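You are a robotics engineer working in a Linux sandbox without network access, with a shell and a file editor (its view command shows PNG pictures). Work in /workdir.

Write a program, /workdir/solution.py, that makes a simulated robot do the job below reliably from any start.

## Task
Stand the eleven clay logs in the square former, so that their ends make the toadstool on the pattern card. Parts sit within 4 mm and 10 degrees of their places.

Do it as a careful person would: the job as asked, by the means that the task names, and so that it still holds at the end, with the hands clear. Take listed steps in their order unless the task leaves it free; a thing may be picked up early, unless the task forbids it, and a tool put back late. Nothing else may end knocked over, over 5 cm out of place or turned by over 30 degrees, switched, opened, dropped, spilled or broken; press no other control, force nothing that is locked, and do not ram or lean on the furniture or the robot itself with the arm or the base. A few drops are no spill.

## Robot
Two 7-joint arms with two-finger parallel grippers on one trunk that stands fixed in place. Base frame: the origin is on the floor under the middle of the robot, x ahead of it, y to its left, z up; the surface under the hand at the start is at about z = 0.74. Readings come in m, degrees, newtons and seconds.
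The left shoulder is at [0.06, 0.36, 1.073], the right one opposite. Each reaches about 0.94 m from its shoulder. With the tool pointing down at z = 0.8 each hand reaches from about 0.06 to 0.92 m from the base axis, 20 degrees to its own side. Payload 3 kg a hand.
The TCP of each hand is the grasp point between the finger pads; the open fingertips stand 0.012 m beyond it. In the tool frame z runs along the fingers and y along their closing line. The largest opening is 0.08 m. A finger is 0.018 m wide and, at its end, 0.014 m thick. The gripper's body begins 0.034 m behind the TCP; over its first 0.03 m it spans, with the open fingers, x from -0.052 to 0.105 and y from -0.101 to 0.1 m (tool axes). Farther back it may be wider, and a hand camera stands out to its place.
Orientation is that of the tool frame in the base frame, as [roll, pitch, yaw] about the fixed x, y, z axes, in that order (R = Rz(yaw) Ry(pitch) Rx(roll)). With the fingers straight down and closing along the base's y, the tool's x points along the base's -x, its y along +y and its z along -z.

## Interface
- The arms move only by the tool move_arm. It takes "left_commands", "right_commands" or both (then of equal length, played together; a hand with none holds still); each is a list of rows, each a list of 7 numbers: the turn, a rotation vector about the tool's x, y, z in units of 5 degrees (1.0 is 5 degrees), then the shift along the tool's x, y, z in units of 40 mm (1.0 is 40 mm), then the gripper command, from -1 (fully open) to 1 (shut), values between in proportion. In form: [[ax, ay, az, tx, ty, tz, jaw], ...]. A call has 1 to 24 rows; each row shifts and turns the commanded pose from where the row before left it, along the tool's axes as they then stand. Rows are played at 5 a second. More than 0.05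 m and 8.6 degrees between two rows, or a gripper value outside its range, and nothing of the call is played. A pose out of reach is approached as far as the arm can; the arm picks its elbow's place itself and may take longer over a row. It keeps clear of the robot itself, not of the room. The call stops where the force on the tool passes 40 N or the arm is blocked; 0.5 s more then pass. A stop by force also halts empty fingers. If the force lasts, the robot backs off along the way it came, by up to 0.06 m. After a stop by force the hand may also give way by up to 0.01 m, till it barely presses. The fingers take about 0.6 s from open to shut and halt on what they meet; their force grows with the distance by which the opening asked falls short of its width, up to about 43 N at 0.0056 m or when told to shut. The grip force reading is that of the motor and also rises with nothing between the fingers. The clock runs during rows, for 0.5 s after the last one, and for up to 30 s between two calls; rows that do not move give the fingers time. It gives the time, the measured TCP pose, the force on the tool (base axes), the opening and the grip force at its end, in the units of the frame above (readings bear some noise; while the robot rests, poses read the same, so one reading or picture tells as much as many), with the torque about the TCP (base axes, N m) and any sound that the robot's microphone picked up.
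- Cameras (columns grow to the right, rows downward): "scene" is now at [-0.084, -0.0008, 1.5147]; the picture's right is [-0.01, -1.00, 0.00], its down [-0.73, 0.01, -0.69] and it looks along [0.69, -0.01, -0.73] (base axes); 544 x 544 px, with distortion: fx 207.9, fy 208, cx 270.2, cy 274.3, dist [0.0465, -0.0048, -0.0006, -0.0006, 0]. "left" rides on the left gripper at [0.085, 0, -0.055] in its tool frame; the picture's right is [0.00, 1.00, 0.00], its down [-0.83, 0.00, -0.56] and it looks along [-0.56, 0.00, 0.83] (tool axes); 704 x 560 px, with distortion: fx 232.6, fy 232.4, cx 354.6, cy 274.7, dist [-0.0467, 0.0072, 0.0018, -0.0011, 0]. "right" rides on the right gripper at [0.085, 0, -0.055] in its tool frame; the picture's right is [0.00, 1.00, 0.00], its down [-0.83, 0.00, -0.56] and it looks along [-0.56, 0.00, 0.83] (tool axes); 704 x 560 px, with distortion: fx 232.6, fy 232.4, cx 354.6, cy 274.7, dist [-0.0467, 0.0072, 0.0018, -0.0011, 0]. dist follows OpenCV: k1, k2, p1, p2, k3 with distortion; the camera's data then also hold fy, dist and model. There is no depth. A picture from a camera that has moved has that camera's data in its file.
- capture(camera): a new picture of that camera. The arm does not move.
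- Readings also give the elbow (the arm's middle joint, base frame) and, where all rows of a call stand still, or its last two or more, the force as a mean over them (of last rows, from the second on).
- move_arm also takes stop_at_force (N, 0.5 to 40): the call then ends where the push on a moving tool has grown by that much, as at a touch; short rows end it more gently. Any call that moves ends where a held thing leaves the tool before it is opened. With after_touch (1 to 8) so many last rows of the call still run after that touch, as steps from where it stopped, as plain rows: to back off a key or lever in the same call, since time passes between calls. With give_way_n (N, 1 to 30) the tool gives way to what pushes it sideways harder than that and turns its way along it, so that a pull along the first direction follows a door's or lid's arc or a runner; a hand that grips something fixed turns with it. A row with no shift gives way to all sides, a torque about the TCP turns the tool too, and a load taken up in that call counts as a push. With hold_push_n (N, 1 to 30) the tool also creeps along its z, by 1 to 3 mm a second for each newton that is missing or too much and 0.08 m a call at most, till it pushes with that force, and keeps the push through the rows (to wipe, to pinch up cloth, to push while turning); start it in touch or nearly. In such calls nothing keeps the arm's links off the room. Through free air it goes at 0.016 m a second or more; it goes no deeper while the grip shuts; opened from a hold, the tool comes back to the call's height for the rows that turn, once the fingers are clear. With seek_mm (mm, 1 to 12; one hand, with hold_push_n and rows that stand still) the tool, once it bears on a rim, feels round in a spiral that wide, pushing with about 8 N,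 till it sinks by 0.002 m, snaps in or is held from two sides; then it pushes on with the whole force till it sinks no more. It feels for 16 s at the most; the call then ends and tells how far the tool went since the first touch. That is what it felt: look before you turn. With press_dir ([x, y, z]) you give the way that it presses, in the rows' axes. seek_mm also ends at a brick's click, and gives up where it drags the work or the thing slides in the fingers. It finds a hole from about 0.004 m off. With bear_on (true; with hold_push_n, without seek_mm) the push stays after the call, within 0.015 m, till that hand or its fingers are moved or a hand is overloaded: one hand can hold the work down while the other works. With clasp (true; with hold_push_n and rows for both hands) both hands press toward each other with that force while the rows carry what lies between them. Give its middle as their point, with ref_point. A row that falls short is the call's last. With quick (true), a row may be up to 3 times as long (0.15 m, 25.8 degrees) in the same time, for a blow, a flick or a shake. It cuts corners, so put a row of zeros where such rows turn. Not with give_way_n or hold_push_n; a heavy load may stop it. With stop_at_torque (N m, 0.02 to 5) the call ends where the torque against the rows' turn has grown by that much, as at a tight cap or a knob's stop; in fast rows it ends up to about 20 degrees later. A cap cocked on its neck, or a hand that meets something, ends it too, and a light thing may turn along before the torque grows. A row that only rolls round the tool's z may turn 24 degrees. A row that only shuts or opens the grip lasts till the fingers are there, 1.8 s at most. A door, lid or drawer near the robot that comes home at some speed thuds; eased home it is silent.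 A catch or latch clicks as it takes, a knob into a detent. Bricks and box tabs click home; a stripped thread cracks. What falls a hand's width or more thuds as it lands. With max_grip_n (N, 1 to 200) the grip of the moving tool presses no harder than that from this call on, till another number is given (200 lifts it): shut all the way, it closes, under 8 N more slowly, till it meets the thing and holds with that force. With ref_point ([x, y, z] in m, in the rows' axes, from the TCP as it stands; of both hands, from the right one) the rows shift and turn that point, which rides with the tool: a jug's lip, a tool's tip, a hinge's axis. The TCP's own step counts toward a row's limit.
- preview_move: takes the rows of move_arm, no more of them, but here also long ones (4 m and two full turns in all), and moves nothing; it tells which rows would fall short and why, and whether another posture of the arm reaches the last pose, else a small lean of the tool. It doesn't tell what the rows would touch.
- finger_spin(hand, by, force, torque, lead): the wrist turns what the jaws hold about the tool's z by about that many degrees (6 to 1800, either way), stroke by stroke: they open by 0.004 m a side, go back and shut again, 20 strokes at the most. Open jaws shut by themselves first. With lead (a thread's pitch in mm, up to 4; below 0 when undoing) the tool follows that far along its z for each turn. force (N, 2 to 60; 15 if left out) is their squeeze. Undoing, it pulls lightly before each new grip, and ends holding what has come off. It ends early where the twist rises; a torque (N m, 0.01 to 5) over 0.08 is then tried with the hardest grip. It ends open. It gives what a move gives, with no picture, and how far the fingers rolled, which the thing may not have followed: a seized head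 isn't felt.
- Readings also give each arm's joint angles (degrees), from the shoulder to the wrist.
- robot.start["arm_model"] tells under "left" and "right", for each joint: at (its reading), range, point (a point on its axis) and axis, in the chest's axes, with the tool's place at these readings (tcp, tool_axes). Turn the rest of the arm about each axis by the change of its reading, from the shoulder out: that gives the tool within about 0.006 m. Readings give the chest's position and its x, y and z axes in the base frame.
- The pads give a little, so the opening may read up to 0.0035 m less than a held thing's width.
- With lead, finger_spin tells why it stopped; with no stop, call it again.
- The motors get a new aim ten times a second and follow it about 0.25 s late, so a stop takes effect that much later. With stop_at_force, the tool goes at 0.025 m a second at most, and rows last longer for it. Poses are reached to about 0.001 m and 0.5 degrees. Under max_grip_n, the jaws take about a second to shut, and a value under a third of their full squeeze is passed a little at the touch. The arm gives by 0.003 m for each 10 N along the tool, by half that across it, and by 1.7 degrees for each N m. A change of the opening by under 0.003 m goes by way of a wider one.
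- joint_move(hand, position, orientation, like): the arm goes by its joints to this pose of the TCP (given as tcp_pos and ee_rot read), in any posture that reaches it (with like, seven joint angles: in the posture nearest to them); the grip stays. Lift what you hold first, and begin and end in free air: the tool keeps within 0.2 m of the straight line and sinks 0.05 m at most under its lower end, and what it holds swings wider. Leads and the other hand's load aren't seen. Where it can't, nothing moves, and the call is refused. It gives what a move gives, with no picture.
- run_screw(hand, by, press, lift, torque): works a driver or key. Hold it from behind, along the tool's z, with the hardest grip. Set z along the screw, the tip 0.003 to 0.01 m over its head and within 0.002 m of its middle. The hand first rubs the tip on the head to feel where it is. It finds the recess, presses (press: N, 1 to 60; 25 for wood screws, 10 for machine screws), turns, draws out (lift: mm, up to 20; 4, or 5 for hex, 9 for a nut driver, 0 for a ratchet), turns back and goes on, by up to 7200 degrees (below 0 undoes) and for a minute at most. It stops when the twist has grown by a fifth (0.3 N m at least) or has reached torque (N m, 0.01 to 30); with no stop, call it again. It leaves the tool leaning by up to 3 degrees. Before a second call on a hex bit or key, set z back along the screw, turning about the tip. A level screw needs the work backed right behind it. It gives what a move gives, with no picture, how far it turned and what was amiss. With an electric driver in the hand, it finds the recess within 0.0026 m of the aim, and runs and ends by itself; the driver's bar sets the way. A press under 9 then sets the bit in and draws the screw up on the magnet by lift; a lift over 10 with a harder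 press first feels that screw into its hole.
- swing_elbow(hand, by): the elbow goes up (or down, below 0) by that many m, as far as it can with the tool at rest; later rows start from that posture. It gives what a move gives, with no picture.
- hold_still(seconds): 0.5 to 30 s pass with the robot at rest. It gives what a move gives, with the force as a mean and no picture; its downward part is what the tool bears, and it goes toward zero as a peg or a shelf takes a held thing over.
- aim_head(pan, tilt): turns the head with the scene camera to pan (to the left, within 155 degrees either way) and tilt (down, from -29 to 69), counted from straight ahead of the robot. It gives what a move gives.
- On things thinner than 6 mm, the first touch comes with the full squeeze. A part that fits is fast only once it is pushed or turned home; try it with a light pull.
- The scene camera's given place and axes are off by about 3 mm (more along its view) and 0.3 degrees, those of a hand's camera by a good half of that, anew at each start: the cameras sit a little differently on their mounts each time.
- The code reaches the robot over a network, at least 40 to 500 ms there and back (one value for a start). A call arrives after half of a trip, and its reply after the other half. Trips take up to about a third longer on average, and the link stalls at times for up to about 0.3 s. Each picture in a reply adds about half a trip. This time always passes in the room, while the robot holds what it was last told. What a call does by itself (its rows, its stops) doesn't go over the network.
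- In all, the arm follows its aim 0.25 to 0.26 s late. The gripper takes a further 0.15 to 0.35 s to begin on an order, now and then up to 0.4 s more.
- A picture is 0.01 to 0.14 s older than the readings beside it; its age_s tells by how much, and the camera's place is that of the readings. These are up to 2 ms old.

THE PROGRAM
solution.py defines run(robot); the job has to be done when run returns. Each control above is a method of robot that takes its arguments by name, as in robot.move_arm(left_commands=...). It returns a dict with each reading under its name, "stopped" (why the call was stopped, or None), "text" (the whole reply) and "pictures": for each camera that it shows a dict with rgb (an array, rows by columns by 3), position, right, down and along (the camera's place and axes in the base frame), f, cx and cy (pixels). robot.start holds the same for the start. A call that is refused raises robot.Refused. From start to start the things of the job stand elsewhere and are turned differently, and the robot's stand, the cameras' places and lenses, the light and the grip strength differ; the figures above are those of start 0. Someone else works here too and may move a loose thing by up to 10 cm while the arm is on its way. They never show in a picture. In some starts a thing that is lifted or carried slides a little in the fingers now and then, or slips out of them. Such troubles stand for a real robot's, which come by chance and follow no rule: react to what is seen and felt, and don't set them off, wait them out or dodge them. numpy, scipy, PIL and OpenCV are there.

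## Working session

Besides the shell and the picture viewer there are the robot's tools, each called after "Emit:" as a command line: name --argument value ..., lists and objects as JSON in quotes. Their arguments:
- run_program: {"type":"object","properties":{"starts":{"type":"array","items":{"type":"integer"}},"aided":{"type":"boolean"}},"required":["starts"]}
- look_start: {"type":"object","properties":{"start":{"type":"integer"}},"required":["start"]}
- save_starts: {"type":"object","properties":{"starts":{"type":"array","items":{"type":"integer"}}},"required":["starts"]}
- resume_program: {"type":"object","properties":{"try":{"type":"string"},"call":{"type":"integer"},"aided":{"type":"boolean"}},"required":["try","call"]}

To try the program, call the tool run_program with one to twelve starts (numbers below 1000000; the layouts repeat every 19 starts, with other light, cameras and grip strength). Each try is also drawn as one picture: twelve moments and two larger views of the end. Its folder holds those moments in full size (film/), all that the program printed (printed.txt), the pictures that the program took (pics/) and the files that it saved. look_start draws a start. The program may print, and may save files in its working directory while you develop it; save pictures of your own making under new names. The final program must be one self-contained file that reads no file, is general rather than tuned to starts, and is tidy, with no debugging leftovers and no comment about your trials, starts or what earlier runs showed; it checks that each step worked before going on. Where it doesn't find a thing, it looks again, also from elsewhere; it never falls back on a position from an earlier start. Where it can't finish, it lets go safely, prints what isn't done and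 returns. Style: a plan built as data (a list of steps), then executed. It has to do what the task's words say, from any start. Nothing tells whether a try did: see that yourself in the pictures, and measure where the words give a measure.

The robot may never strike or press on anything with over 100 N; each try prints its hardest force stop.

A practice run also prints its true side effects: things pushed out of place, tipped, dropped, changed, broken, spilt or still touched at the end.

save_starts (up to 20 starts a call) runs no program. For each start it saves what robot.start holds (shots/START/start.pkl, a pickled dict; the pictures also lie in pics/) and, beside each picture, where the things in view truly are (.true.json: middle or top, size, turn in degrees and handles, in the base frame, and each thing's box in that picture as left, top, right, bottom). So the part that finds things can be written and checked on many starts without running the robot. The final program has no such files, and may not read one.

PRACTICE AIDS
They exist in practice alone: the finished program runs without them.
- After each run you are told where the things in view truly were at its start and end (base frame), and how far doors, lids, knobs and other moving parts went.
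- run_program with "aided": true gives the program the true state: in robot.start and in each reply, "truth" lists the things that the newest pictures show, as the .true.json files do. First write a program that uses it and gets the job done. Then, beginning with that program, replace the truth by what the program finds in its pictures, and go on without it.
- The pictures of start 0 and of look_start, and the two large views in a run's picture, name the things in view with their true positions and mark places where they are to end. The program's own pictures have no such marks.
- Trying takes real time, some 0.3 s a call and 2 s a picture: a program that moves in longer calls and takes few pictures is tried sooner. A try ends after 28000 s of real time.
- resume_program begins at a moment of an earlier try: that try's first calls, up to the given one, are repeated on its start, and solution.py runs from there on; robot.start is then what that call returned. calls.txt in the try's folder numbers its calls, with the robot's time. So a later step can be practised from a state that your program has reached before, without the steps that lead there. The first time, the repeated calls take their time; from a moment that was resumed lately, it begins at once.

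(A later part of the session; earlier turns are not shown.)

```bash
cd /workdir && cat src/50_arm.py src/60_plan.py
```

```text
# ---------------------------------------------------------------- the arms

WRIST_BACK, WRIST_ASIDE, WRIST_RADIUS, FOREARM_KINK = 0.207, 0.088, 0.065, 12 * DEG
ELBOW_UP = [0, 10, 0, 120, 0, 50, 0]


def tool_pose(position, heading=0.0, pitch=0.0):
    """Fingers down. At heading 0 the camera is on the robot's side and looks ahead; pitch swings the fingers ahead."""
    return pose_of(turn(UP * heading) @ np.diag([-1.0, 1.0, -1.0]) @ turn((0, -pitch, 0)), position)


class Arm:
    def __init__(self, robot, hand):
        self.robot, self.hand, self.side = robot, hand, 1 if hand == "left" else -1
        model = robot.start["arm_model"][hand]
        self.shoulder, elbow, wrist = np.array(model["point"])[[0, 3, 4]] + robot.start["chest position"]
        self.upper, self.fore = np.linalg.norm(elbow - self.shoulder), np.linalg.norm(wrist - elbow)
        self.bend_range, self.roll_range = np.radians(model["range"][5:])
        self.read(robot.start)
        self.aim, self.asked_opening = self.pose, MAX_OPENING
        self.mount = Mount(inverse(self.pose) @ camera_pose(robot.start["pictures"][hand]))

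    def read(self, reply):
        def value(name):
            return reply[f"{self.hand}_{name}"]
        self.pose = pose_of(Rotation.from_euler("xyz", value("ee_rot"), degrees=True).as_matrix(), value("tcp_pos"))
        self.opening, self.stopped = value("grip_width"), reply["stopped"]
        self.twist = np.abs(value("joint angles")[:5:2]).max() * DEG

    def wrist(self, pose):
        """Where the wrist's joint is when the tool has this pose."""
        towards = (self.shoulder - pose[:3, 3]) @ pose[:3, :3] * (1, 1, 0)
        return apply(pose, unit(towards) * WRIST_ASIDE - UP * WRIST_BACK)

    def strain(self, pose):
        """How awkward the pose is for this arm: 0 if easy, infinite if out of reach."""
        x, y, z = (pose[:3, 3] - self.shoulder) @ pose[:3, :3] - (0, 0, WRIST_BACK)
        aside = math.hypot(x, y) - WRIST_ASIDE
        span, longest = math.hypot(aside, z), self.upper + self.fore
        roll = abs(wrap(-self.side * math.atan2(y, -x) - self.roll_range.mean())) - np.ptp(self.roll_range) / 2
        across = -self.side * pose[1, 3]
        if not 0.25 < span < longest - 5 * MM or roll > 8 * DEG or across > 0.25:
            return math.inf
        fold = math.acos((self.fore ** 2 + span ** 2 - self.upper ** 2) / (2 * self.fore * span))
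        if math.atan2(aside, z) - fold - FOREARM_KINK < self.bend_range[0] + 6 * DEG:
            return math.inf
        return max(span - longest + 0.035, 0) / 0.015 + max(roll + 20 * DEG, 0) / (12 * DEG) + max(across, 0) / 0.15

    def heading(self, pose):
        """The hand's heading, counted so that turning from one to another never passes the wrist's stop."""
        x, y, _ = pose[:3, 3] - WRIST_BACK * pose[:3, 2] - self.shoulder
        middle = math.atan2(y, x) + self.side * self.roll_range.mean()
        return middle + wrap(math.atan2(-pose[0, 1], pose[1, 1]) - middle)

    def course(self, start, poses, step, sweep=8 * DEG):
        """Poses one row apart, along straight lines from the start through the given ones."""
        course = [start]
        for end in poses:
            start = course[-1]
            swing = self.heading(end) - self.heading(start)
            swing = wrap(swing) if abs(wrap(swing)) < 15 * DEG else swing
            shift, tip = difference(start, pose_of(turn(-UP * swing) @ end[:3, :3], end[:3, 3]))
            count = math.ceil(max(np.linalg.norm(shift) / step, (abs(swing) + np.linalg.norm(tip)) / sweep) - 1e-6)
            course += [pose_of(turn(UP * swing * share) @ turn(tip * share) @ start[:3, :3], start[:3, 3] + shift * share)
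                       for share in np.arange(1, count + 1) / max(count, 1)]
        return course

    def rows(self, course):
        jaw = np.clip(1 - 2 * self.asked_opening / MAX_OPENING, -1, 1)
        steps = (difference(np.eye(4), inverse(a) @ b) for a, b in zip(course, course[1:]))
        return [[float(value) for value in (*(rotation / (5 * DEG)), *(shift / (40 * MM)), jaw)] for shift, rotation in steps]

    def play(self, course, **options):
        rows = self.rows(course)
        for first in range(0, len(rows), 24):
            self.read(self.robot.move_arm(**{f"{self.hand}_commands": rows[first:first + 24]}, **options))
            if self.stopped:
                break

    def can_follow(self, poses):
        rows = self.rows(self.course(self.aim, poses, math.inf, 50 * DEG))[:24]
        try:
            return "fall short" not in self.robot.preview_move(**{f"{self.hand}_commands": rows})["text"]
        except self.robot.Refused:
            return True

    def move(self, *poses, step=40 * MM, rest=1, **options):
        """Go through the poses, then rest for so many rows. Tells whether the last pose was reached."""
        goal = poses[-1]
        self.play(self.course(self.aim, poses, step) + [goal] * rest, **options)
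        if not self.stopped and apart(self.pose, goal, 6 * MM, 3 * DEG):
            self.play([goal] * 6)
        reached = not self.stopped and not apart(self.pose, goal, 6 * MM, 3 * DEG)
        # A part of what is left over is the joints' lag, which the next move takes up; the rest is drift.
        drift = 1 if not reached else 0.5 if "stop_at_force" in options else 0.25
        self.aim = nudged(goal, drift * np.concatenate(difference(goal, self.pose)))
        return reached

    def settle(self, pose, within, **options):
        """Take up the little by which the joints fall short of the pose."""
        return all(self.move(pose, **options) for _ in range(2) if apart(self.pose, pose, within, 0.8 * DEG))

    def untwist(self):
        """Bring the elbow back on top with the tool where it is, so that the rolling joints are far from their stops."""
        orientation = Rotation.from_matrix(self.aim[:3, :3]).as_euler("xyz", degrees=True)
        self.read(self.robot.joint_move(hand=self.hand, position=self.aim[:3, 3].tolist(),
                                        orientation=orientation.tolist(), like=ELBOW_UP))
        self.aim = self.pose

    def set_opening(self, opening, **options):
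        self.asked_opening = min(opening, MAX_OPENING)
        self.play([self.aim] * 2, **options)

    def look(self):
        picture = self.robot.capture(camera=self.hand)["pictures"][self.hand]
        return View(picture, self.pose, self.mount, self.opening)


# ---------------------------------------------------------------- choosing grips and ways

GRIP_DEPTH = 7 * MM
LOG_TOPS = FLOOR + LOG_HEIGHT
CARRY = TABLE + LOG_TOPS + LOG_HEIGHT + FINGERTIP + 6 * MM
PITCHES = np.radians([0, -7, 7, -14, 14, -22, 22, -30, 30, -38, -45])
RELAY_COST = 9


def hand_boxes(opening):
    """The hand as boxes in the tool frame: their middles and their half sizes."""
    half = opening / MM / 2
    fingers = np.array([[(-9, half, -4), (9, half + 15, 12)], [(-10, half + 3, -14), (10, half + 23, -4)],
                        [(-11, half + 6, -34), (11, half + 31, -14)]])
    body = [[(-35, -102, -110), (35, 102, -34)], [(-53, -30, -110), (60, 30, -34)], [(60, -30, -110), (100, 30, -52)],
            [(60, -30, -110), (107, 30, -60)], [(-70, -70, -300), (70, 70, -110)]]
    boxes = np.concatenate([fingers, fingers * (1, -1, 1), body]) * MM
    return boxes.mean(1), np.ptp(boxes, axis=1) / 2


def hand_depth(downs, opening):
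    """How far the hand reaches beyond its grasp point in each of these directions of the tool frame."""
    middles, halves = hand_boxes(opening)
    return (downs @ middles.T + np.abs(downs) @ halves.T).max(-1)


def furniture(card, block):
    """Points on the tall things: the card with its stand, the pin block with its pins, and the card behind that."""
    across, up = np.meshgrid(np.linspace(-0.5, 0.5, 36) * CARD_WIDTH, np.linspace(0, CARD_LENGTH, 26))
    face = on_card(across.ravel(), up.ravel())
    sides = face[np.abs(face[:, 1]) > CARD_WIDTH / 2 - 1 * MM]
    stand = np.vstack([face] + [sides + (back, 0, 0) for back in np.arange(0.015, 0.19, 0.015)])
    clouds = [apply(card.pose, stand)]
    if block:
        pins = stacked(band(square(1) * (0.056, 0.008), -1 * MM, 1, 8 * MM), *np.linspace(0, PIN_HEIGHT, 11))
        aside = np.sign(block.pose[1, 3] - card.pose[1, 3]) * (CARD_WIDTH / 2 - 0.07)
        clouds += [apply(block.pose, np.vstack([BLOCK.skin, pins])), face + (card.pose[0, 3], block.pose[1, 3] + aside, TABLE)]
    return np.vstack(clouds)


class Room:
    """What a hand has to keep clear of, as points, each with a berth of its own."""

    def __init__(self, fixed, things):
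        self.points = np.vstack([fixed] + [apply(thing.pose, thing.shape.skin) for thing in things])
        self.berths = np.where(np.arange(len(self.points)) < len(fixed), 5 * MM, 0)

    def clearance(self, arm, pose, opening):
        middles, halves = hand_boxes(opening)
        points = apply(inverse(pose), self.points)
        near = (np.abs(points[:, :2]) < 0.125).all(1) & (points[:, 2] < 0.03)
        gaps = (np.abs(points[near, None] - middles) - halves).max(2).min(1) - self.berths[near]
        wrist = arm.wrist(pose)
        at_wrist = min(np.linalg.norm(self.points - wrist, axis=1).min(), wrist[2] - TABLE) - WRIST_RADIUS
        return min(gaps.min(initial=1), at_wrist, pose[2, 3] - hand_depth(-pose[2, :3], opening) - TABLE + 3 * MM)


@dataclass(eq=False)
class Hold:
    """A way for an arm to hold a log: the tool's pose in the log's frame, and the width between the pads."""
    tool: np.ndarray
    width: float
    cost: float
    firm: bool = False
    arm: Arm = None


@dataclass(eq=False)
class Shift:
    """A move on the table: the hold, the way the log is put down, the way it comes to rest, and the holds for then."""
    hold: Hold
    put: np.ndarray
    rest: np.ndarray
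    then: list


def for_arms(holds, arms):
    return [replace(hold, arm=arm) for hold in holds for arm in arms]


def pinch(outline, angle, low, high):
    """What pads that close along this angle take of an outline, between two distances to the left of its origin.

    Gives the middle along the closing line, the width, and the angle of friction that the grip needs.
    """
    ring = np.linspace(outline, np.roll(outline, -1, 0), 150).reshape(-1, 2)
    along, left = (ring @ turn(UP * angle)[:2, :2]).T
    inside, wider = (np.abs(left - (low + high) / 2) < (high - low) / 2 + extra for extra in (0, 1.5 * MM))
    if not inside.any():
        return 0.0, 0.0, math.inf
    ends = np.array([along[inside].min(), along[inside].max()])
    slope = np.abs(ends - (along[wider].min(), along[wider].max())).max() / (1.5 * MM)
    one, other = (left[inside & (np.abs(along - end) < 0.15 * MM)] for end in ends)
    return ends.mean(), np.ptp(ends), math.atan(slope) + math.atan2(np.abs(one[:, None] - other).min(), np.ptp(ends))


def upright_holds(shape):
    """Holds from above on a standing log: the flat grips, and less sure ones that only friction keeps."""
    def at(angle, left):
        return pinch(shape.outline, angle, left - PAD_HALF, left + PAD_HALF)

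    grips = [(angle * DEG, (np.array(point) * MM - shape.home) @ level((angle + 90) * DEG)[:2], rank * 1.5, True)
             for rank, (angle, *point) in enumerate(GRIPS[shape.name])]
    for angle in angles(180, 12):
        cost, left = min((at(angle, left)[2] / (5 * DEG) + abs(left) / (6 * MM), left) for left in np.arange(-15, 16, 3) * MM)
        if cost < 4.5:
            grips.append((angle, left, 4 + cost, False))
    holds = []
    for angle, left, cost, firm in grips:
        middle, width, _ = at(angle, left)
        tip = turn(UP * angle) @ (middle, left, LOG_HEIGHT - GRIP_DEPTH)
        for heading, pitch in itertools.product((angle - 90 * DEG, angle + 90 * DEG), PITCHES):
            centring = firm * level(heading) * math.sin(pitch) * 10 * MM  # a leaning pad touches with its lower corner
            holds.append(Hold(tool_pose(tip + centring, heading, pitch) @ pose_of(position=-UP * FINGERTIP), width,
                              cost + abs(pitch) / (8 * DEG), firm))
    return holds


def both_ways(pad, closing, fingers, width, cost):
    """The two holds that have the middle of their pads here, with the camera on either side."""
    return [Hold(pose_of(np.c_[np.cross(axis, fingers), axis, fingers], pad - fingers * (FINGERTIP - PAD_END)), width, cost)
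            for axis in (closing, -closing)]


def holds_across(shape):
    """Holds from the side, near an end of the log and with the hand leaning towards that end."""
    holds = []
    for angle in np.r_[angles(360, 15), facings(shape.outline) + math.pi / 2]:
        closing, inward = level(angle), level(angle + math.pi / 2)
        depths = shape.outline @ inward[:2]
        for depth in np.arange(depths.max() - 2 * MM, depths.min() + 6 * MM, -2.5 * MM):
            middle, width, friction = pinch(shape.outline, angle, depth - 23 * MM, depth - 3 * MM)
            for lean, end in itertools.product(np.radians([0, 16, 32, 38, 45, 52, 58]), (1, -1)) if friction < 28 * DEG else ():
                pad = (closing * middle + inward * (depth - PAD_END * (math.cos(lean) + math.sin(lean)))
                       + UP * (LOG_HEIGHT / 2 + end * (LOG_HEIGHT / 2 - GRIP_DEPTH)))
                holds += both_ways(pad, closing, inward * math.cos(lean) - UP * end * math.sin(lean), width,
                                   (friction / (8 * DEG)) ** 2 + (depths.max() - depth) / (8 * MM))
    return holds


def holds_by_ends(shape):
    holds, face = [], band(shape.outline, 0.5 * MM, 1, 1.5 * MM)
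    for angle, back, left in itertools.product(angles(360, 10), np.array([0, 3, 6, 9, 12]) * MM, np.array([-6, 0, 6]) * MM):
        covered = (np.abs(face @ turn(UP * angle)[:2, :2] - (-back, left)) < PAD_HALF).all(1).sum()
        if covered > 12:
            holds += both_ways(turn(UP * angle) @ (-back, left, LOG_HEIGHT / 2), UP, level(angle), LOG_HEIGHT, 40 / covered)
    return holds


class Turning:
    """How to stand up a log that has fallen over, by putting it down turned and taking it anew."""

    def __init__(self, shape, arms):
        self.shape, self.arms, self.holds = shape, arms, holds_across(shape) + holds_by_ends(shape)
        poses, ends, falls = map(np.array, zip(*shape.rests))
        self.efforts = self.effort(poses)
        to_go = np.where(np.arange(len(poses)) == 0, 0, math.inf)
        for _ in range(5):
            ahead = self.efforts + falls / (4 * MM) + np.max([np.roll(to_go[ends], by) for by in (-1, 0, 1)], axis=0)
            ahead[:, 0] = self.efforts[:, 0]
            self.best_put, self.onward = ahead.argmin(1), ahead.min(1) + [hold.cost for hold in self.holds]
            to_go[1:] = RELAY_COST + (self.efforts[:, 1:] + self.onward[:, None]).min(0)

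    def effort(self, poses):
        """For each hold and each pose of the log over a floor at height 0: how hard it is to have the hand there."""
        rows = []
        for hold in self.holds:
            tools = poses[:, 2] @ hold.tool
            clear = tools[:, 3] - hand_depth(-tools[:, :3], hold.width + 14 * MM) > 1.5 * MM
            lean = np.arccos(-tools[:, 2].clip(-1, 1))
            rows.append(np.where(clear & (lean < 62 * DEG), 2 * (lean / (45 * DEG)) ** 2 + 8 * np.abs(tools[:, 1]), math.inf))
        return np.array(rows)

    def shifts(self, pose):
        """The moves that can be made with the log at this pose, each with its cost up to the standing log."""
        costs, followers = self.effort(raised(pose, -TABLE)[None])[:, 0] + self.onward, cache(self.followers)
        for index in np.flatnonzero(costs < math.inf):
            put, end, _ = self.shape.rests[self.best_put[index]]
            for hold in for_arms([self.holds[index]], self.arms):
                yield costs[index], Shift(hold, put, self.shape.rests[end][0], followers(end))

    def followers(self, rest):
        best = np.argsort(self.efforts[:, rest] + self.onward)[:4] if rest else []
        return for_arms([self.holds[index] for index in best], self.arms)


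def cost_at(hold, log_pose, room):
    """What it costs to use the hold on a log at this pose, and the opening that the fingers have room for there."""
    tool = log_pose @ hold.tool
    strain = max(hold.arm.strain(raised(tool, by)) for by in (0, 70 * MM))
    if strain < math.inf:
        for cost, gap, margin in ((0, 7 * MM, 4 * MM), (0.7, 4 * MM, 2.5 * MM), (2.5, 2.5 * MM, 1.2 * MM)):
            opening = min(hold.width + 2 * gap, MAX_OPENING)
            if room.clearance(hold.arm, tool, opening) > margin:
                return strain + cost, opening
    return math.inf, 0.0


def cheapest(options, extra=lambda option: 0, limit=math.inf):
    """Of (cost, option) pairs the cheapest under the limit, with an extra cost that is only reckoned where it matters."""
    best = (math.inf, None)
    for cost, option in sorted(options, key=lambda pair: pair[0]):
        if cost >= min(best[0], limit):
            break
        best = min(best, (cost + extra(option), option), key=lambda pair: pair[0])
    return best


def free_way(arm, start, goal, room, load=None):
    """Poses that lead to the goal: up, across and down, by a detour towards the robot where that is needed."""
    def over(pose, height, pull):
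        inward = unit(np.array([0.4, 0.12 * arm.side, pose[2, 3]]) - pose[:3, 3])
        return shifted(raised(pose, max(height - pose[2, 3], 0)), inward * pull)

    def clearance(pose):
        return min(room.clearance(arm, pose, arm.asked_opening),
                   load.shape.gaps(pose @ load.pose, room.points).min() - 5 * MM if load else math.inf)

    def risk(way):
        return sum((arm.strain(pose) == math.inf) + 100 * max(3 * MM - clearance(pose), 0) / MM
                   for pose in arm.course(way[0], way[1:-1], 25 * MM)[1:-1])

    detours = ((CARRY, 0), (CARRY, 0.04), (CARRY, 0.09), (CARRY + 0.04, 0.09), (CARRY + 0.09, 0.16))
    return cheapest(((0.1 * rank, [over(start, CARRY, 0), over(start, *detour), over(goal, *detour), over(goal, CARRY, 0), goal])
                     for rank, detour in enumerate(detours)), risk)[1]


def viewpoints(arm, point, room):
    """Up to four poses from which the hand's camera sees the point closely: a steep one, and others from well apart."""
    sight = apply(arm.mount.pose, UP * 0.16)
    poses = [tool_pose(point, heading, pitch) @ pose_of(position=-sight)
             for pitch in np.radians([-30, -15, 0]) for heading in angles(360, 20)]
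    poses = [pose for pose in poses if arm.strain(pose) < 1.5 and room.clearance(arm, pose, MAX_OPENING) > 10 * MM]
    eyes, chosen = np.array([apply(pose, arm.mount.pose[:3, 3]) for pose in poses]), [0][:len(poses)]
    while len(chosen) < min(len(poses), 4):
        chosen.append(np.linalg.norm(eyes[:, None] - eyes[chosen], axis=2).min(1).argmax())
    return sorted((poses[index] for index in chosen), key=arm.heading)
```

```bash
cd /workdir && cat src/70_job.py
```

```text
# ---------------------------------------------------------------- what is known, and how it is found out

FOUND, SURE = 0.45, 0.65  # the share of a thing's edges that the pictures bear out
NOTHING = 1 * MM  # an opening of shut fingers with nothing between them

# Where the right hand looks from (x, y, z, heading, pitch); the left hand mirrors it. Each round looks from elsewhere.
LOOKOUTS = [
    [(0.52, -0.33, 1.0, 0, 0), (0.58, -0.19, 0.94, -40, -15), (0.64, -0.10, 0.93, 60, -20), (0.56, -0.08, 0.96, 5, 10)],
    [(0.46, -0.25, 0.97, -30, -20), (0.44, -0.08, 0.96, 30, -20), (0.62, -0.02, 0.96, -20, -10), (0.64, -0.24, 0.97, 15, -15)],
]
PARKED = (0.57, -0.55, 1.02, 0, 0)


class Trouble(Exception):
    """A step did not work, and is to be planned again from what is known now."""


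def lookout(arm, x, y, z, heading, pitch):
    return tool_pose((x, -arm.side * y, z), -arm.side * heading * DEG, pitch * DEG)


def stands(log):
    return lean_of(log.pose) < 6 * DEG


def middle_of(log):
    return apply(log.pose, UP * LOG_HEIGHT / 2)


class Bench:
    """The things on the table, as far as the hands' cameras have shown them."""

    def __init__(self, robot):
        self.arms = [Arm(robot, hand) for hand in HANDS]
        self.rounds = itertools.cycle(LOOKOUTS)
        self.card = self.furniture = self.former = self.busy = self.holder = self.held = None
        self.logs, self.lost = {}, {}
        self.facing_chosen = False

    def home(self, name, offset=(0, 0), height=FLOOR):
        return self.former.pose @ flat_pose(*(SHAPES[name].home + offset), height, 0)

    def over_former(self, log):
        return np.abs(apply(inverse(self.former.pose), middle_of(log))[:2]).max() < OUTER

    def packed(self, log):
        return stands(log) and self.over_former(log)

    def near_home(self, name, shift, rotation):
        return name in self.logs and not apart(self.home(name), self.logs[name].pose, shift, rotation)

    def in_cell(self, name):
        return self.near_home(name, 6 * MM, 15 * DEG) and self.logs[name].pose[2, 3] < TABLE + FLOOR + 2.5 * MM

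    def strays(self):
        return [name for name, log in self.logs.items() if self.over_former(log) and not self.in_cell(name)]

    def things(self):
        return [thing for thing in (self.former, self.held, *self.logs.values()) if thing]

    def room(self, without=None):
        return Room(self.furniture, [self.former] + [log for name, log in self.logs.items() if name != without])

    def before_card(self, points):
        behind, aside = np.moveaxis((points - self.card.pose[:2, 3]) @ self.card.pose[:2, :2], -1, 0)
        return behind < np.where(np.abs(aside) < CARD_WIDTH / 2, 0, 0.1)

    def forget(self, name):
        if name in self.logs:
            self.lost[name] = self.logs.pop(name)

    # Moving the hands

    def move(self, arm, *poses, **options):
        reached = arm.move(*poses, **options)
        if self.held and self.holder.opening < NOTHING:
            log, self.held = self.held, None
            self.lost[log.shape.name] = Thing(log.shape, self.holder.pose @ log.pose)
            raise Trouble(f"the {log.shape.name} log slipped out of the fingers")
        return reached

    def load(self, arm):
        return self.held if arm is self.holder else None

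    def open_unless_holding(self, arm):
        if not self.load(arm):
            arm.asked_opening = MAX_OPENING

    def go_to(self, arm, goal):
        way = free_way(arm, arm.aim, goal, self.room(), self.load(arm)) if self.former else [goal]
        return self.move(arm, *way, rest=3)

    def park(self, arm):
        goal = lookout(arm, *PARKED)
        self.go_to(arm, goal)
        if apart(arm.pose, goal, 50 * MM, math.inf):
            raise Trouble(f"the {arm.hand} hand did not get out of the way")
        if arm.twist > 30 * DEG:
            arm.untwist()

    def use(self, arm):
        """Only one arm is over the table at a time."""
        for other in self.arms:
            if other.twist > 100 * DEG if other is arm else self.busy in (other, None):
                self.park(other)
        self.busy = arm

    def travel(self, arm, goal):
        self.use(arm)
        arrived = self.go_to(arm, goal)
        if not arrived and not arm.stopped:
            self.park(arm)
            arrived = self.go_to(arm, goal)
        if not arrived:
            raise Trouble(f"the {arm.hand} hand did not arrive")

    # Looking

    def look_around(self):
        views, places = [], next(self.rounds)
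        for arm in sorted(self.arms, key=lambda arm: arm is not self.busy):
            self.use(arm)
            self.open_unless_holding(arm)
            for place in places:
                self.go_to(arm, lookout(arm, *place))
                views.append(arm.look())
        return views

    def look_at(self, spot):
        """Close views of a spot on the table from several sides; what is known there is measured again."""
        point, room, views = np.r_[spot[:2], TABLE + 25 * MM], self.room(), []
        options = [(arm, viewpoints(arm, point, room)) for arm in self.arms]
        arm, poses = max(options, key=lambda pair: np.std([pose[:2, 3] for pose in pair[1]] or [0], axis=0).sum()
                         + 0.01 * (pair[0] is self.busy) + 0.05 * pair[0].side * spot[1])
        for pose in poses:
            self.use(arm)
            self.open_unless_holding(arm)
            self.go_to(arm, pose)
            views.append(arm.look())
        self.review(views)
        return views

    def survey(self):
        views = self.look_around()
        evidence = Evidence(views, WORKSPACE, 4 * MM)
        card_match, card_poses = evidence.search(card_probes(), angles(13, 2, -12))[0]
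        if card_match < 0.6:
            raise Trouble("the pattern card is not to be seen")
        self.card = Thing(CARD, card_poses[0])
        block_match, block_poses = evidence.search(block_probes(), angles(180, 10))[0]
        block = Thing(BLOCK, block_poses[0])
        former = Thing(FORMER, evidence.search(former_probes(), angles(90, 7.5), 1, self.before_card)[0][1][0])
        fit([self.card, block, former], views, (), (12, 8, 5, 3))
        fit([former], views, (), (5, 3, 1.5), calibrate=True)
        if former.score < 0.35:
            raise Trouble("the former is not to be seen")
        self.former, self.furniture = former, furniture(self.card, block if block_match > 0.45 else None)
        for names in (["yellow", "brown", "cream", "dark green", "light green"], list(SHAPES)):
            self.logs = find_standing(names, views, [former], self.before_card)
            fit(self.things(), views, (), (6, 4, 2.5, 1.5), calibrate=True)
        for name, shape in SHAPES.items():
            if self.logs.setdefault(name, Thing(shape, former.pose)).score < 0.5:
                self.forget(name)

    def search_former(self, views, area):
        before = self.former.pose
        pose = Evidence(views, area, 3.5 * MM).search(former_probes(), angles(90, 6), 1, self.before_card)[0][1][0]
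        trial = Thing(FORMER, flat_pose(*pose[:3, 3], yaw_of(before) + wrap(yaw_of(pose) - yaw_of(before), math.pi / 2)))
        fit([trial], views, [self.held] if self.held else [], (14, 8, 4, 2.5, 1.5))
        return trial

    def check_former(self, views):
        """Measure the former again, and look for it if it is gone; the logs in it go along."""
        before, found = self.former.pose, Thing(FORMER, self.former.pose)
        fit([found], views, self.things(), (7, 4, 2.5, 1.5))
        if found.score < FOUND:
            around = before[:2, 3] + np.array([(-0.2, -0.2), (0.2, 0.2)])
            found = max(found, self.search_former(views, around), key=lambda thing: thing.score)
        left_the_spot = found.score < 0.35
        if left_the_spot:
            found = self.search_former(self.look_around(), WORKSPACE)
            if found.score < 0.35:
                raise Trouble("the former is not to be seen")
        inside = [log for log in (*self.logs.values(), *self.lost.values()) if self.over_former(log)]
        for log in inside:
            log.pose = found.pose @ inverse(before) @ log.pose
        self.former = found
        if left_the_spot or apart(before, found.pose, 6 * MM, 6 * DEG):
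            self.facing_chosen &= bool(inside)
            raise Trouble("the former has been moved")

    def measure(self, log, views, closely):
        """The log as the views show it, about where it was; closely, or when in doubt, with other guesses too."""
        others = self.things() + [other for other in self.lost.values() if self.packed(other)]
        if self.packed(log):
            steps = [*stacked(square(2.2 * MM), 0), *(UP * rise * MM for rise in (0, 4, 8, 13, 22) if len(views) > 1)]
            method, guesses = best_packed, [shifted(self.home(log.shape.name), step) for step in steps]
        elif abs(apply(log.pose, log.shape.corners)[:, 2].min() - TABLE) < 0.01 * MM:
            method, guesses = best_fit, [log.pose @ flat_pose(0, 0, 0, yaw) for yaw in angles(360, 30, 30) if stands(log)]
        else:
            method, guesses = partial(best_fit, doubt=LOOSE), []
        found = method(log.shape, [log.pose], views, others)
        if guesses and (closely or found.score < SURE):
            other = method(log.shape, guesses, views, others)
            found = other if other.score > found.score + 0.03 else found
        return found

    def review(self, views, closely=None):
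        """Measure again what the views show well, and forget the logs that are not where they were."""
        def shown(thing):
            near = [view for view in views if np.linalg.norm(view.eye - thing.pose[:3, 3]) < 0.3]
            return sum(share_seen(view, thing, self.things()) for view in near) > 0.3

        if shown(self.former):
            self.check_former(views)
        for name, log in list(self.logs.items()):
            if name == closely or shown(log) and (len(views) > 1 or not self.over_former(log)):
                found = self.measure(log, views, name == closely)
                if found.score < FOUND:
                    self.forget(name)
                else:
                    self.logs[name] = found

    def identify(self, colour, spot, views):
        """Tells whether a lost log of this colour is at the spot, in whatever way it has come to lie."""
        lost = [log for log in self.lost.values() if log.shape.colour == colour and len(views) > 1]
        fits = [self.measure(log, views, True) for log in lost
                if self.packed(log) and np.linalg.norm(log.pose[:2, 3] - spot[:2]) < FLANGE]
        if lost and all(log.score < SURE for log in fits):
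            hull = Hull(colour, spot, views, self.things())
            fits += [fit_anyhow(log.shape, hull, views, self.things()) for log in lost if hull.strength > 0.15]
        for log in sorted(fits, key=lambda log: -log.score):
            if log.score > FOUND and all(other.shape.gaps(other.pose, middle_of(log)[None]) > 0 for other in self.logs.values()):
                self.logs[log.shape.name] = log
                del self.lost[log.shape.name]
                return True
        return False

    def patches(self, colour, views, last):
        """Spots where the views show the colour and no known log explains it, the likeliest first."""
        def allowed(points):
            unexplained = [np.linalg.norm(points - middle_of(log)[:2], axis=-1) > 20 * MM
                           for log in self.logs.values() if log.shape.colour == colour]
            return np.all([self.before_card(points), np.abs(points[..., 1] - self.card.pose[1, 3]) < 0.47, *unexplained], axis=0)

        evidence, spots = Evidence(views, WORKSPACE, 4 * MM), []
        places = [(match, poses[0][:2, 3]) for height in (8 * MM, 24 * MM)
                  for match, poses in evidence.search(patch_probes(colour, height), [0], 5, allowed) if match > 0.25]
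        for _, spot in sorted(places, key=lambda place: 2 * np.linalg.norm(place[1] - last) - place[0]):
            if all(np.linalg.norm(spot - other) > 30 * MM for other in spots):
                spots.append(spot)
        return spots[:3]

    def find_lost(self):
        """Look for a lost log where it was last, then around there, then all over the table."""
        name, log = next(iter(self.lost.items()))
        colour, last = log.shape.colour, self.former.pose[:2, 3] if self.over_former(log) else middle_of(log)[:2]
        views = self.look_at(last)
        if self.identify(colour, last, views):
            return
        for look in (lambda: views, self.look_around):
            if any(self.identify(colour, spot, self.look_at(spot)) for spot in self.patches(colour, look(), last)):
                return
        raise Trouble(f"the {name} log is not to be seen")

    def check_held(self, view):
        """Measure the log in the fingers, where it may have slid or swung. Tells whether it has not swung."""
        def best(swings, doubt):
            pads = pose_of(position=UP * PAD_END)
            trials = [self.held.moved(shifted(pads @ pose_of(turn((0, swing, 0))) @ inverse(pads) @ self.held.pose,
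                                              -view.tool[2, :3] * slide * MM)) for swing in swings for slide in (0, 2, 4, 6)]
            for trial in trials:
                fit([trial], [view], self.things(), (4, 2.5, 1.5), doubt)
            return max(trials, key=lambda trial: trial.score)

        straight, swung = best([0], IN_FINGERS), best([-3 * DEG, 3 * DEG], SWUNG)
        found = swung if swung.score > straight.score + 0.05 else straight
        self.held = found if found.score > FOUND else self.held.moved(self.held.pose)
        return lean_of(inverse(straight.pose) @ found.pose) < 2 * DEG
```

```bash
cd /workdir && cat src/80_work.py
```

```text
# ---------------------------------------------------------------- handling the logs

SQUEEZE = 20
UPRIGHT = np.eye(4)


def alike(one, other):
    return one.arm is other.arm and not apart(one.tool, other.tool, 6 * MM, 10 * DEG)


class Job(Bench):
    def __init__(self, robot):
        super().__init__(robot)
        self.holds = {name: for_arms(upright_holds(shape), self.arms) for name, shape in SHAPES.items()}
        self.turning = cache(lambda name: Turning(SHAPES[name], self.arms))
        self.tried = {name: [] for name in SHAPES}
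        self.entries, self.presses = Counter(), Counter()
        self.shift = None
        self.approved = False

    # Choosing

    def room_to_pick(self, name):
        return self.room(without=name if stands(self.logs[name]) else None)

    def costs(self, name, pose, room):
        """What each hold costs on the log at this pose. One that has been tried on it before costs more."""
        return cache(lambda hold: cost_at(hold, pose, room)[0] + 0.7 * sum(alike(hold, other) for other in self.tried[name]) ** 2)

    def picking(self, name):
        return self.costs(name, self.logs[name].pose, self.room_to_pick(name))

    def placing(self, name):
        cost = self.costs(name, self.home(name, height=FLOOR + 8 * MM), Room(self.furniture, [self.former]))
        return lambda hold: cost(hold) + 15 * (not hold.firm)

    def route(self, name):
        """The cost of the best way for a standing log into the former, its hold there, and whether that can pick it too."""
        holds, picking, placing = [(hold.cost, hold) for hold in self.holds[name]], self.picking(name), self.placing(name)
        placed, hold = cheapest(holds, placing)
        relayed = RELAY_COST + cheapest(holds, picking)[0] + placed
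        cost, direct = cheapest(holds, lambda hold: picking(hold) + placing(hold), relayed)
        return (cost, direct, True) if cost < relayed else (relayed, hold, False)

    def choose_facing(self):
        """The former is square, so the picture may face any of its sides: take the one that suits the arms."""
        start, options = self.former.pose, []
        for yaw in angles(360, 90):
            self.former.pose = start @ flat_pose(0, 0, 0, yaw)
            cost = sum(min(self.route(name)[0], 60) for name, log in self.logs.items() if stands(log))
            options.append((cost - 3 * self.former.pose[0, 1], self.former.pose))
        self.former.pose, self.facing_chosen = cheapest(options)[1], True

    def free_spot(self, shift, start, room):
        """A free place on the table where the hold can put the log down and a following one can take it up."""
        def way(spot):
            step, rotation = np.linalg.norm(difference(start, spot @ shift.put), axis=1)
            return shift.hold.arm.strain(spot @ shift.put @ shift.hold.tool) + 5 * step + 0.2 * rotation

        def use(spot):
            return (min((cost_at(hold, spot @ shift.rest, room)[0] for hold in shift.then), default=0)
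                    + cost_at(shift.hold, spot @ shift.put, room)[0])

        places = itertools.product(np.arange(0.46, 0.73, 0.025), self.card.pose[1, 3] + np.arange(-0.18, 0.19, 0.03))
        spots = [flat_pose(*place, TABLE, yaw) for place in places
                 if np.linalg.norm(room.points[:, :2] - place, axis=1).min() > 0.06 for yaw in angles(360, 30)]
        return cheapest(((way(spot), spot) for spot in spots), use)[1]

    def entry(self, shape, gap):
        """The least offset from its place at which a log passes the logs in the former by this gap."""
        skins = [apply(log.pose, log.shape.skin) for log in self.logs.values() if self.over_former(log)]
        points = np.vstack([np.zeros(3), *skins])
        offsets = [level(angle)[:2] * radius * MM for radius in range(17) for angle in angles(360, 15)]
        return min(offsets, key=lambda offset: 0.1 * np.linalg.norm(offset)
                   - min(shape.gaps(self.home(shape.name, offset), points).min(), gap))

    # Taking and letting go

    def pick(self, name, shift):
        hold, arm, expected = shift.hold, shift.hold.arm, self.logs[name].pose
        tool, self.approved = expected @ hold.tool, False
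        self.use(arm)
        arm.asked_opening = cost_at(hold, expected, self.room_to_pick(name))[1]
        hover = max(25 * MM, TABLE + LOG_TOPS + 8 * MM - tool[2, 3] + hand_depth(-tool[2, :3], arm.asked_opening))
        self.tried[name].append(hold)
        self.travel(arm, raised(tool, hover))
        self.review([arm.look()], closely=name)
        if self.lost or apart(expected, self.logs[name].pose, 6 * MM, 10 * DEG):
            raise Trouble(f"the {next(iter(self.lost), name)} log is not as it was")
        log = self.logs[name]
        tool = log.pose @ hold.tool
        if self.room_to_pick(name).clearance(arm, tool, arm.asked_opening) < 0.5 * MM:
            raise Trouble(f"the fingers have no room at the {name} log")
        if arm.move(raised(tool, hover - 13 * MM), tool, stop_at_force=5):
            arm.settle(tool, 1 * MM, stop_at_force=5)
        if apart(arm.pose, tool, 3 * MM, 3 * DEG):
            self.back_off(arm, name, f"the fingers met something at the {name} log")
        miss = difference(hold.tool, inverse(log.pose) @ arm.pose)[0] @ hold.tool[:3, :3]
        opening = arm.asked_opening
        arm.set_opening(0, max_grip_n=SQUEEZE)
        if not max(hold.width - 3.2 * MM if hold.firm else hold.width / 2, NOTHING) < arm.opening < hold.width + 2.5 * MM:
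            arm.set_opening(opening)
            self.back_off(arm, name, f"the {name} log is not as wide in the fingers as it should be")
        del self.logs[name]
        self.held = Thing(log.shape, shifted(inverse(hold.tool), -miss * (1, 0, 1)), held=True)
        self.holder, self.shift = arm, shift

    def back_off(self, arm, name, why):
        arm.move(raised(arm.aim, 40 * MM))
        self.forget(name)
        raise Trouble(why)

    def let_go(self, resting):
        """Open the fingers a little, lift the hand off the log, and see how it stands."""
        arm, name = self.holder, self.held.shape.name
        arm.set_opening(arm.opening + 7 * MM)
        self.logs[name], self.held = Thing(SHAPES[name], resting), None
        if self.shift.hold not in self.holds[name]:
            arm.move(raised(arm.aim, 50 * MM))
            return self.forget(name)
        arm.move(raised(arm.aim, 20 * MM), rest=0)
        arm.asked_opening = MAX_OPENING
        arm.move(raised(arm.aim, 15 * MM), rest=4)
        return self.review([arm.look()], closely=name)

    def put_down(self, spot):
        arm, put = self.holder, spot @ self.shift.put
        self.travel(arm, raised(put, LOG_TOPS) @ inverse(self.held.pose))
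        self.check_held(arm.look())
        tool = put @ inverse(self.held.pose)
        if self.move(arm, raised(tool, 4 * MM), stop_at_force=4):
            self.move(arm, raised(tool, -3 * MM), step=1 * MM, stop_at_force=2)
        elif arm.pose[2, 3] > tool[2, 3] + 10 * MM:
            self.furniture = np.vstack([self.furniture, spot[:3, 3]])
            raise Trouble("something is in the way on the table")
        self.let_go(spot @ self.shift.rest)

    def put_aside(self):
        spot = self.free_spot(self.shift, self.holder.pose @ self.held.pose, self.room())
        if spot is None:
            raise Trouble("there is no free place on the table")
        self.put_down(spot)

    def move_on_table(self, name, then=()):
        """Take a log and put it down in a free place, a step nearer to standing. Tells whether there was a way."""
        log, picking, room = self.logs[name], self.picking(name), self.room(without=name)
        shifts = ([(hold.cost, Shift(hold, UPRIGHT, UPRIGHT, then)) for hold in self.holds[name]] if stands(log)
                  else list(self.turning(name).shifts(log.pose)))
        for _ in range(12):
            shift = cheapest(shifts, lambda shift: picking(shift.hold))[1]
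            if not shift:
                break
            hold, spot = shift.hold, self.free_spot(shift, log.pose, room)
            if spot is not None:
                take, put = log.pose @ hold.tool, spot @ shift.put @ hold.tool
                self.use(hold.arm)
                if hold.arm.can_follow(free_way(hold.arm, hold.arm.aim, take, room) + free_way(hold.arm, take, put, room)):
                    self.pick(name, shift)
                    self.put_down(spot)
                    return True
            shifts = [(cost, other) for cost, other in shifts if not alike(other.hold, hold)]
        return False

    def make_room(self, names):
        """Move away the nearest log that crowds one of these."""
        points = np.vstack([apply(self.logs[name].pose, SHAPES[name].skin) for name in names])
        gaps = {name: log.shape.gaps(log.pose, points).min() for name, log in self.logs.items() if name not in names}
        if not any(self.move_on_table(name) for name in sorted(gaps, key=gaps.get) if gaps[name] < 35 * MM):
            raise Trouble(f"no grip reaches the {names[0]} log")

    # In the former

    def set_in(self):
        """Lower the held log past its neighbours' tops well clear of them, slide it inward, and lower it past the rim."""
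        arm, shape, name = self.holder, self.held.shape, self.held.shape.name
        setbacks = min(self.entries[name], 2)
        self.entries[name] += 1
        entry = self.entry(shape, (5 + setbacks) * MM)
        corners, wall = shape.outline + shape.home, INNER - (1.2 + 0.3 * setbacks) * MM
        off_walls = (wall - corners.max(0)).clip(max=0) - (wall + corners.min(0)).clip(max=0)

        def tool(offset, height):
            return self.home(name, offset, height) @ inverse(self.held.pose)

        def look():
            view = arm.look()
            straight = self.check_held(view)
            self.check_former([view])
            if self.held.score < FOUND or (not straight and setbacks < 2):
                raise Trouble(f"the {name} log has moved in the fingers")

        def lower(what, *poses, **options):
            if not self.move(arm, *poses, stop_at_force=3, **options):
                for other in [other for other, log in self.logs.items() if self.over_former(log)][-1:]:
                    self.forget(other)
                raise Trouble(f"the {name} log met {what}")

        self.travel(arm, tool(entry, LOG_TOPS + 8 * MM))
        look()
        lower("something above the rim", tool(entry, LOG_TOPS + 3 * MM), tool(entry, RIM + 4 * MM),
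              tool(off_walls, RIM + 4 * MM), step=3 * MM, rest=3)
        look()
        lower("the rim", tool(off_walls, RIM + 3 * MM))
        arm.settle(tool(off_walls, RIM + 3 * MM), 0.7 * MM, stop_at_force=3)
        lower("the rim", tool(off_walls, RIM - 4 * MM), step=1.2 * MM, rest=0)
        room = self.room()
        height = next((height for height in np.arange(FLOOR - 0.5 * MM, RIM - 8 * MM, 0.5 * MM)
                       if all(room.clearance(arm, tool((0, 0), height), arm.opening + gap) > 1 * MM for gap in (0, 7 * MM))),
                      RIM - 8 * MM)
        seat = tool((0, 0), height)
        self.move(arm, tool((0, 0), RIM - 8 * MM), seat, step=2 * MM, stop_at_force=3)
        if arm.pose[2, 3] > seat[2, 3] + 2.5 * MM:
            self.move(arm, seat, step=1.5 * MM, stop_at_force=8)
        self.let_go(self.home(name))
        if not self.near_home(name, 2.5 * MM, 6 * DEG) or self.logs[name].score < 0.75:
            self.forget(name)

    def press_home(self, name):
        """With shut fingertips on its top, press a log down to the floor and draw it towards its place."""
        self.presses[name] += 1
        self.approved = False
        pose, room = raised(self.logs[name].pose, GRIP_DEPTH), self.room()
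        hold = cheapest(((hold.cost, replace(hold, width=0)) for hold in self.holds[name]),
                        lambda hold: cost_at(hold, raised(pose, 10 * MM), room)[0])[1]
        if not hold:
            raise Trouble(f"no hand reaches the top of the {name} log")
        arm, tool, seat = hold.arm, pose @ hold.tool, raised(self.home(name), GRIP_DEPTH) @ hold.tool
        self.use(arm)
        arm.asked_opening = 0
        self.travel(arm, raised(tool, 12 * MM))
        arm.move(raised(tool, seat[2, 3] - tool[2, 3] - 2 * MM), step=1.5 * MM, stop_at_force=10)
        arm.move(shifted(arm.aim, (seat - tool)[:3, 3] * (1, 1, 0)), step=1 * MM, stop_at_force=12)
        arm.move(raised(arm.aim, 20 * MM))
        self.forget(name)

    # The steps of the plan

    def clear_former(self):
        strays = sorted(self.strays(), key=lambda name: -middle_of(self.logs[name])[2])
        if self.near_home(strays[0], RIM - FLOOR - 4 * MM, 12 * DEG) and self.presses[strays[0]] < 2:
            self.press_home(strays[0])
        elif not any(self.move_on_table(name) for name in strays):
            self.make_room(strays)

    def advance(self, name):
        """Put the log into the former if one hold can do it, or else make the next move on the way there."""
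        _, hold, direct = self.route(name) if stands(self.logs[name]) else (0, None, False)
        if direct:
            self.pick(name, Shift(hold, UPRIGHT, UPRIGHT, [hold]))
            self.set_in()
        elif stands(self.logs[name]) and not hold:
            raise Trouble(f"no hand reaches the place of the {name} log")
        elif not self.move_on_table(name, [hold] if hold else []):
            self.make_room([name])

    def inspect(self):
        """Measure the whole picture from several sides, and press home a log that is out by much."""
        self.look_at(self.former.pose[:2, 3])
        if self.lost or self.strays():
            return
        worst = max(SHAPES, key=lambda name: np.linalg.norm(difference(self.home(name), self.logs[name].pose)[0]))
        if not self.near_home(worst, 3.4 * MM, math.inf) and self.presses[worst] < 2:
            return self.press_home(worst)
        off = [name for name in SHAPES if not self.near_home(name, 4 * MM, 10 * DEG)]
        if off:
            raise Trouble("out of place: " + ", ".join(off))
        self.approved = True

    def withdraw(self):
        for arm in [self.busy] if self.busy else self.arms:
            self.open_unless_holding(arm)
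            self.park(arm)
        self.busy = None


# ---------------------------------------------------------------- the plan

# From the middle outward, so that each log has an open side to come in from.
ORDER = ["brown", "large red", "cream", "small red", "medium red", "small blue", "large blue",
         "dark green", "light green", "yellow", "curved blue"]


@dataclass(frozen=True)
class Step:
    aim: str
    done: Callable
    act: Callable
    tries: int


def make_plan(job):
    return [
        Step("have no log in the fingers", lambda: not job.held, job.put_aside, 4),
        Step("find the card and the former", lambda: job.former is not None, job.survey, 4),
        Step("know where every log is", lambda: not job.lost, job.find_lost, 3),
        Step("choose the side that the picture faces", lambda: job.facing_chosen, job.choose_facing, 1),
        Step("have no stray log in the former", lambda: not job.strays(), job.clear_former, 4),
        *(Step(f"stand the {name} log in its place", partial(job.in_cell, name), partial(job.advance, name), 9) for name in ORDER),
        Step("check the finished picture", lambda: job.approved, job.inspect, 2),
        Step("take the hands clear", lambda: job.busy is None, job.withdraw, 3),
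    ]


def execute(plan, refused, most_acts=150):
    """Work on the first step that is not done, so that what gets undone is done again, till a step has failed too often."""
    failures = Counter()
    for _ in range(most_acts):
        step = next((step for step in plan if not step.done()), None)
        if step is None or failures[step] == step.tries:
            break
        try:
            step.act()
        except (Trouble, refused) as trouble:
            failures[step] += 1
            print(f"Trying to {step.aim}: {trouble}.")
        if step.done():
            failures[step] = 0


def run(robot):
    job = Job(robot)
    plan = make_plan(job)
    execute(plan, robot.Refused)
    execute([plan[0], plan[-1]], robot.Refused)
    undone = [step.aim for step in plan if not step.done()]
    print("Not done: " + "; ".join(undone) + "." if undone else "The toadstool stands in the former.")
```

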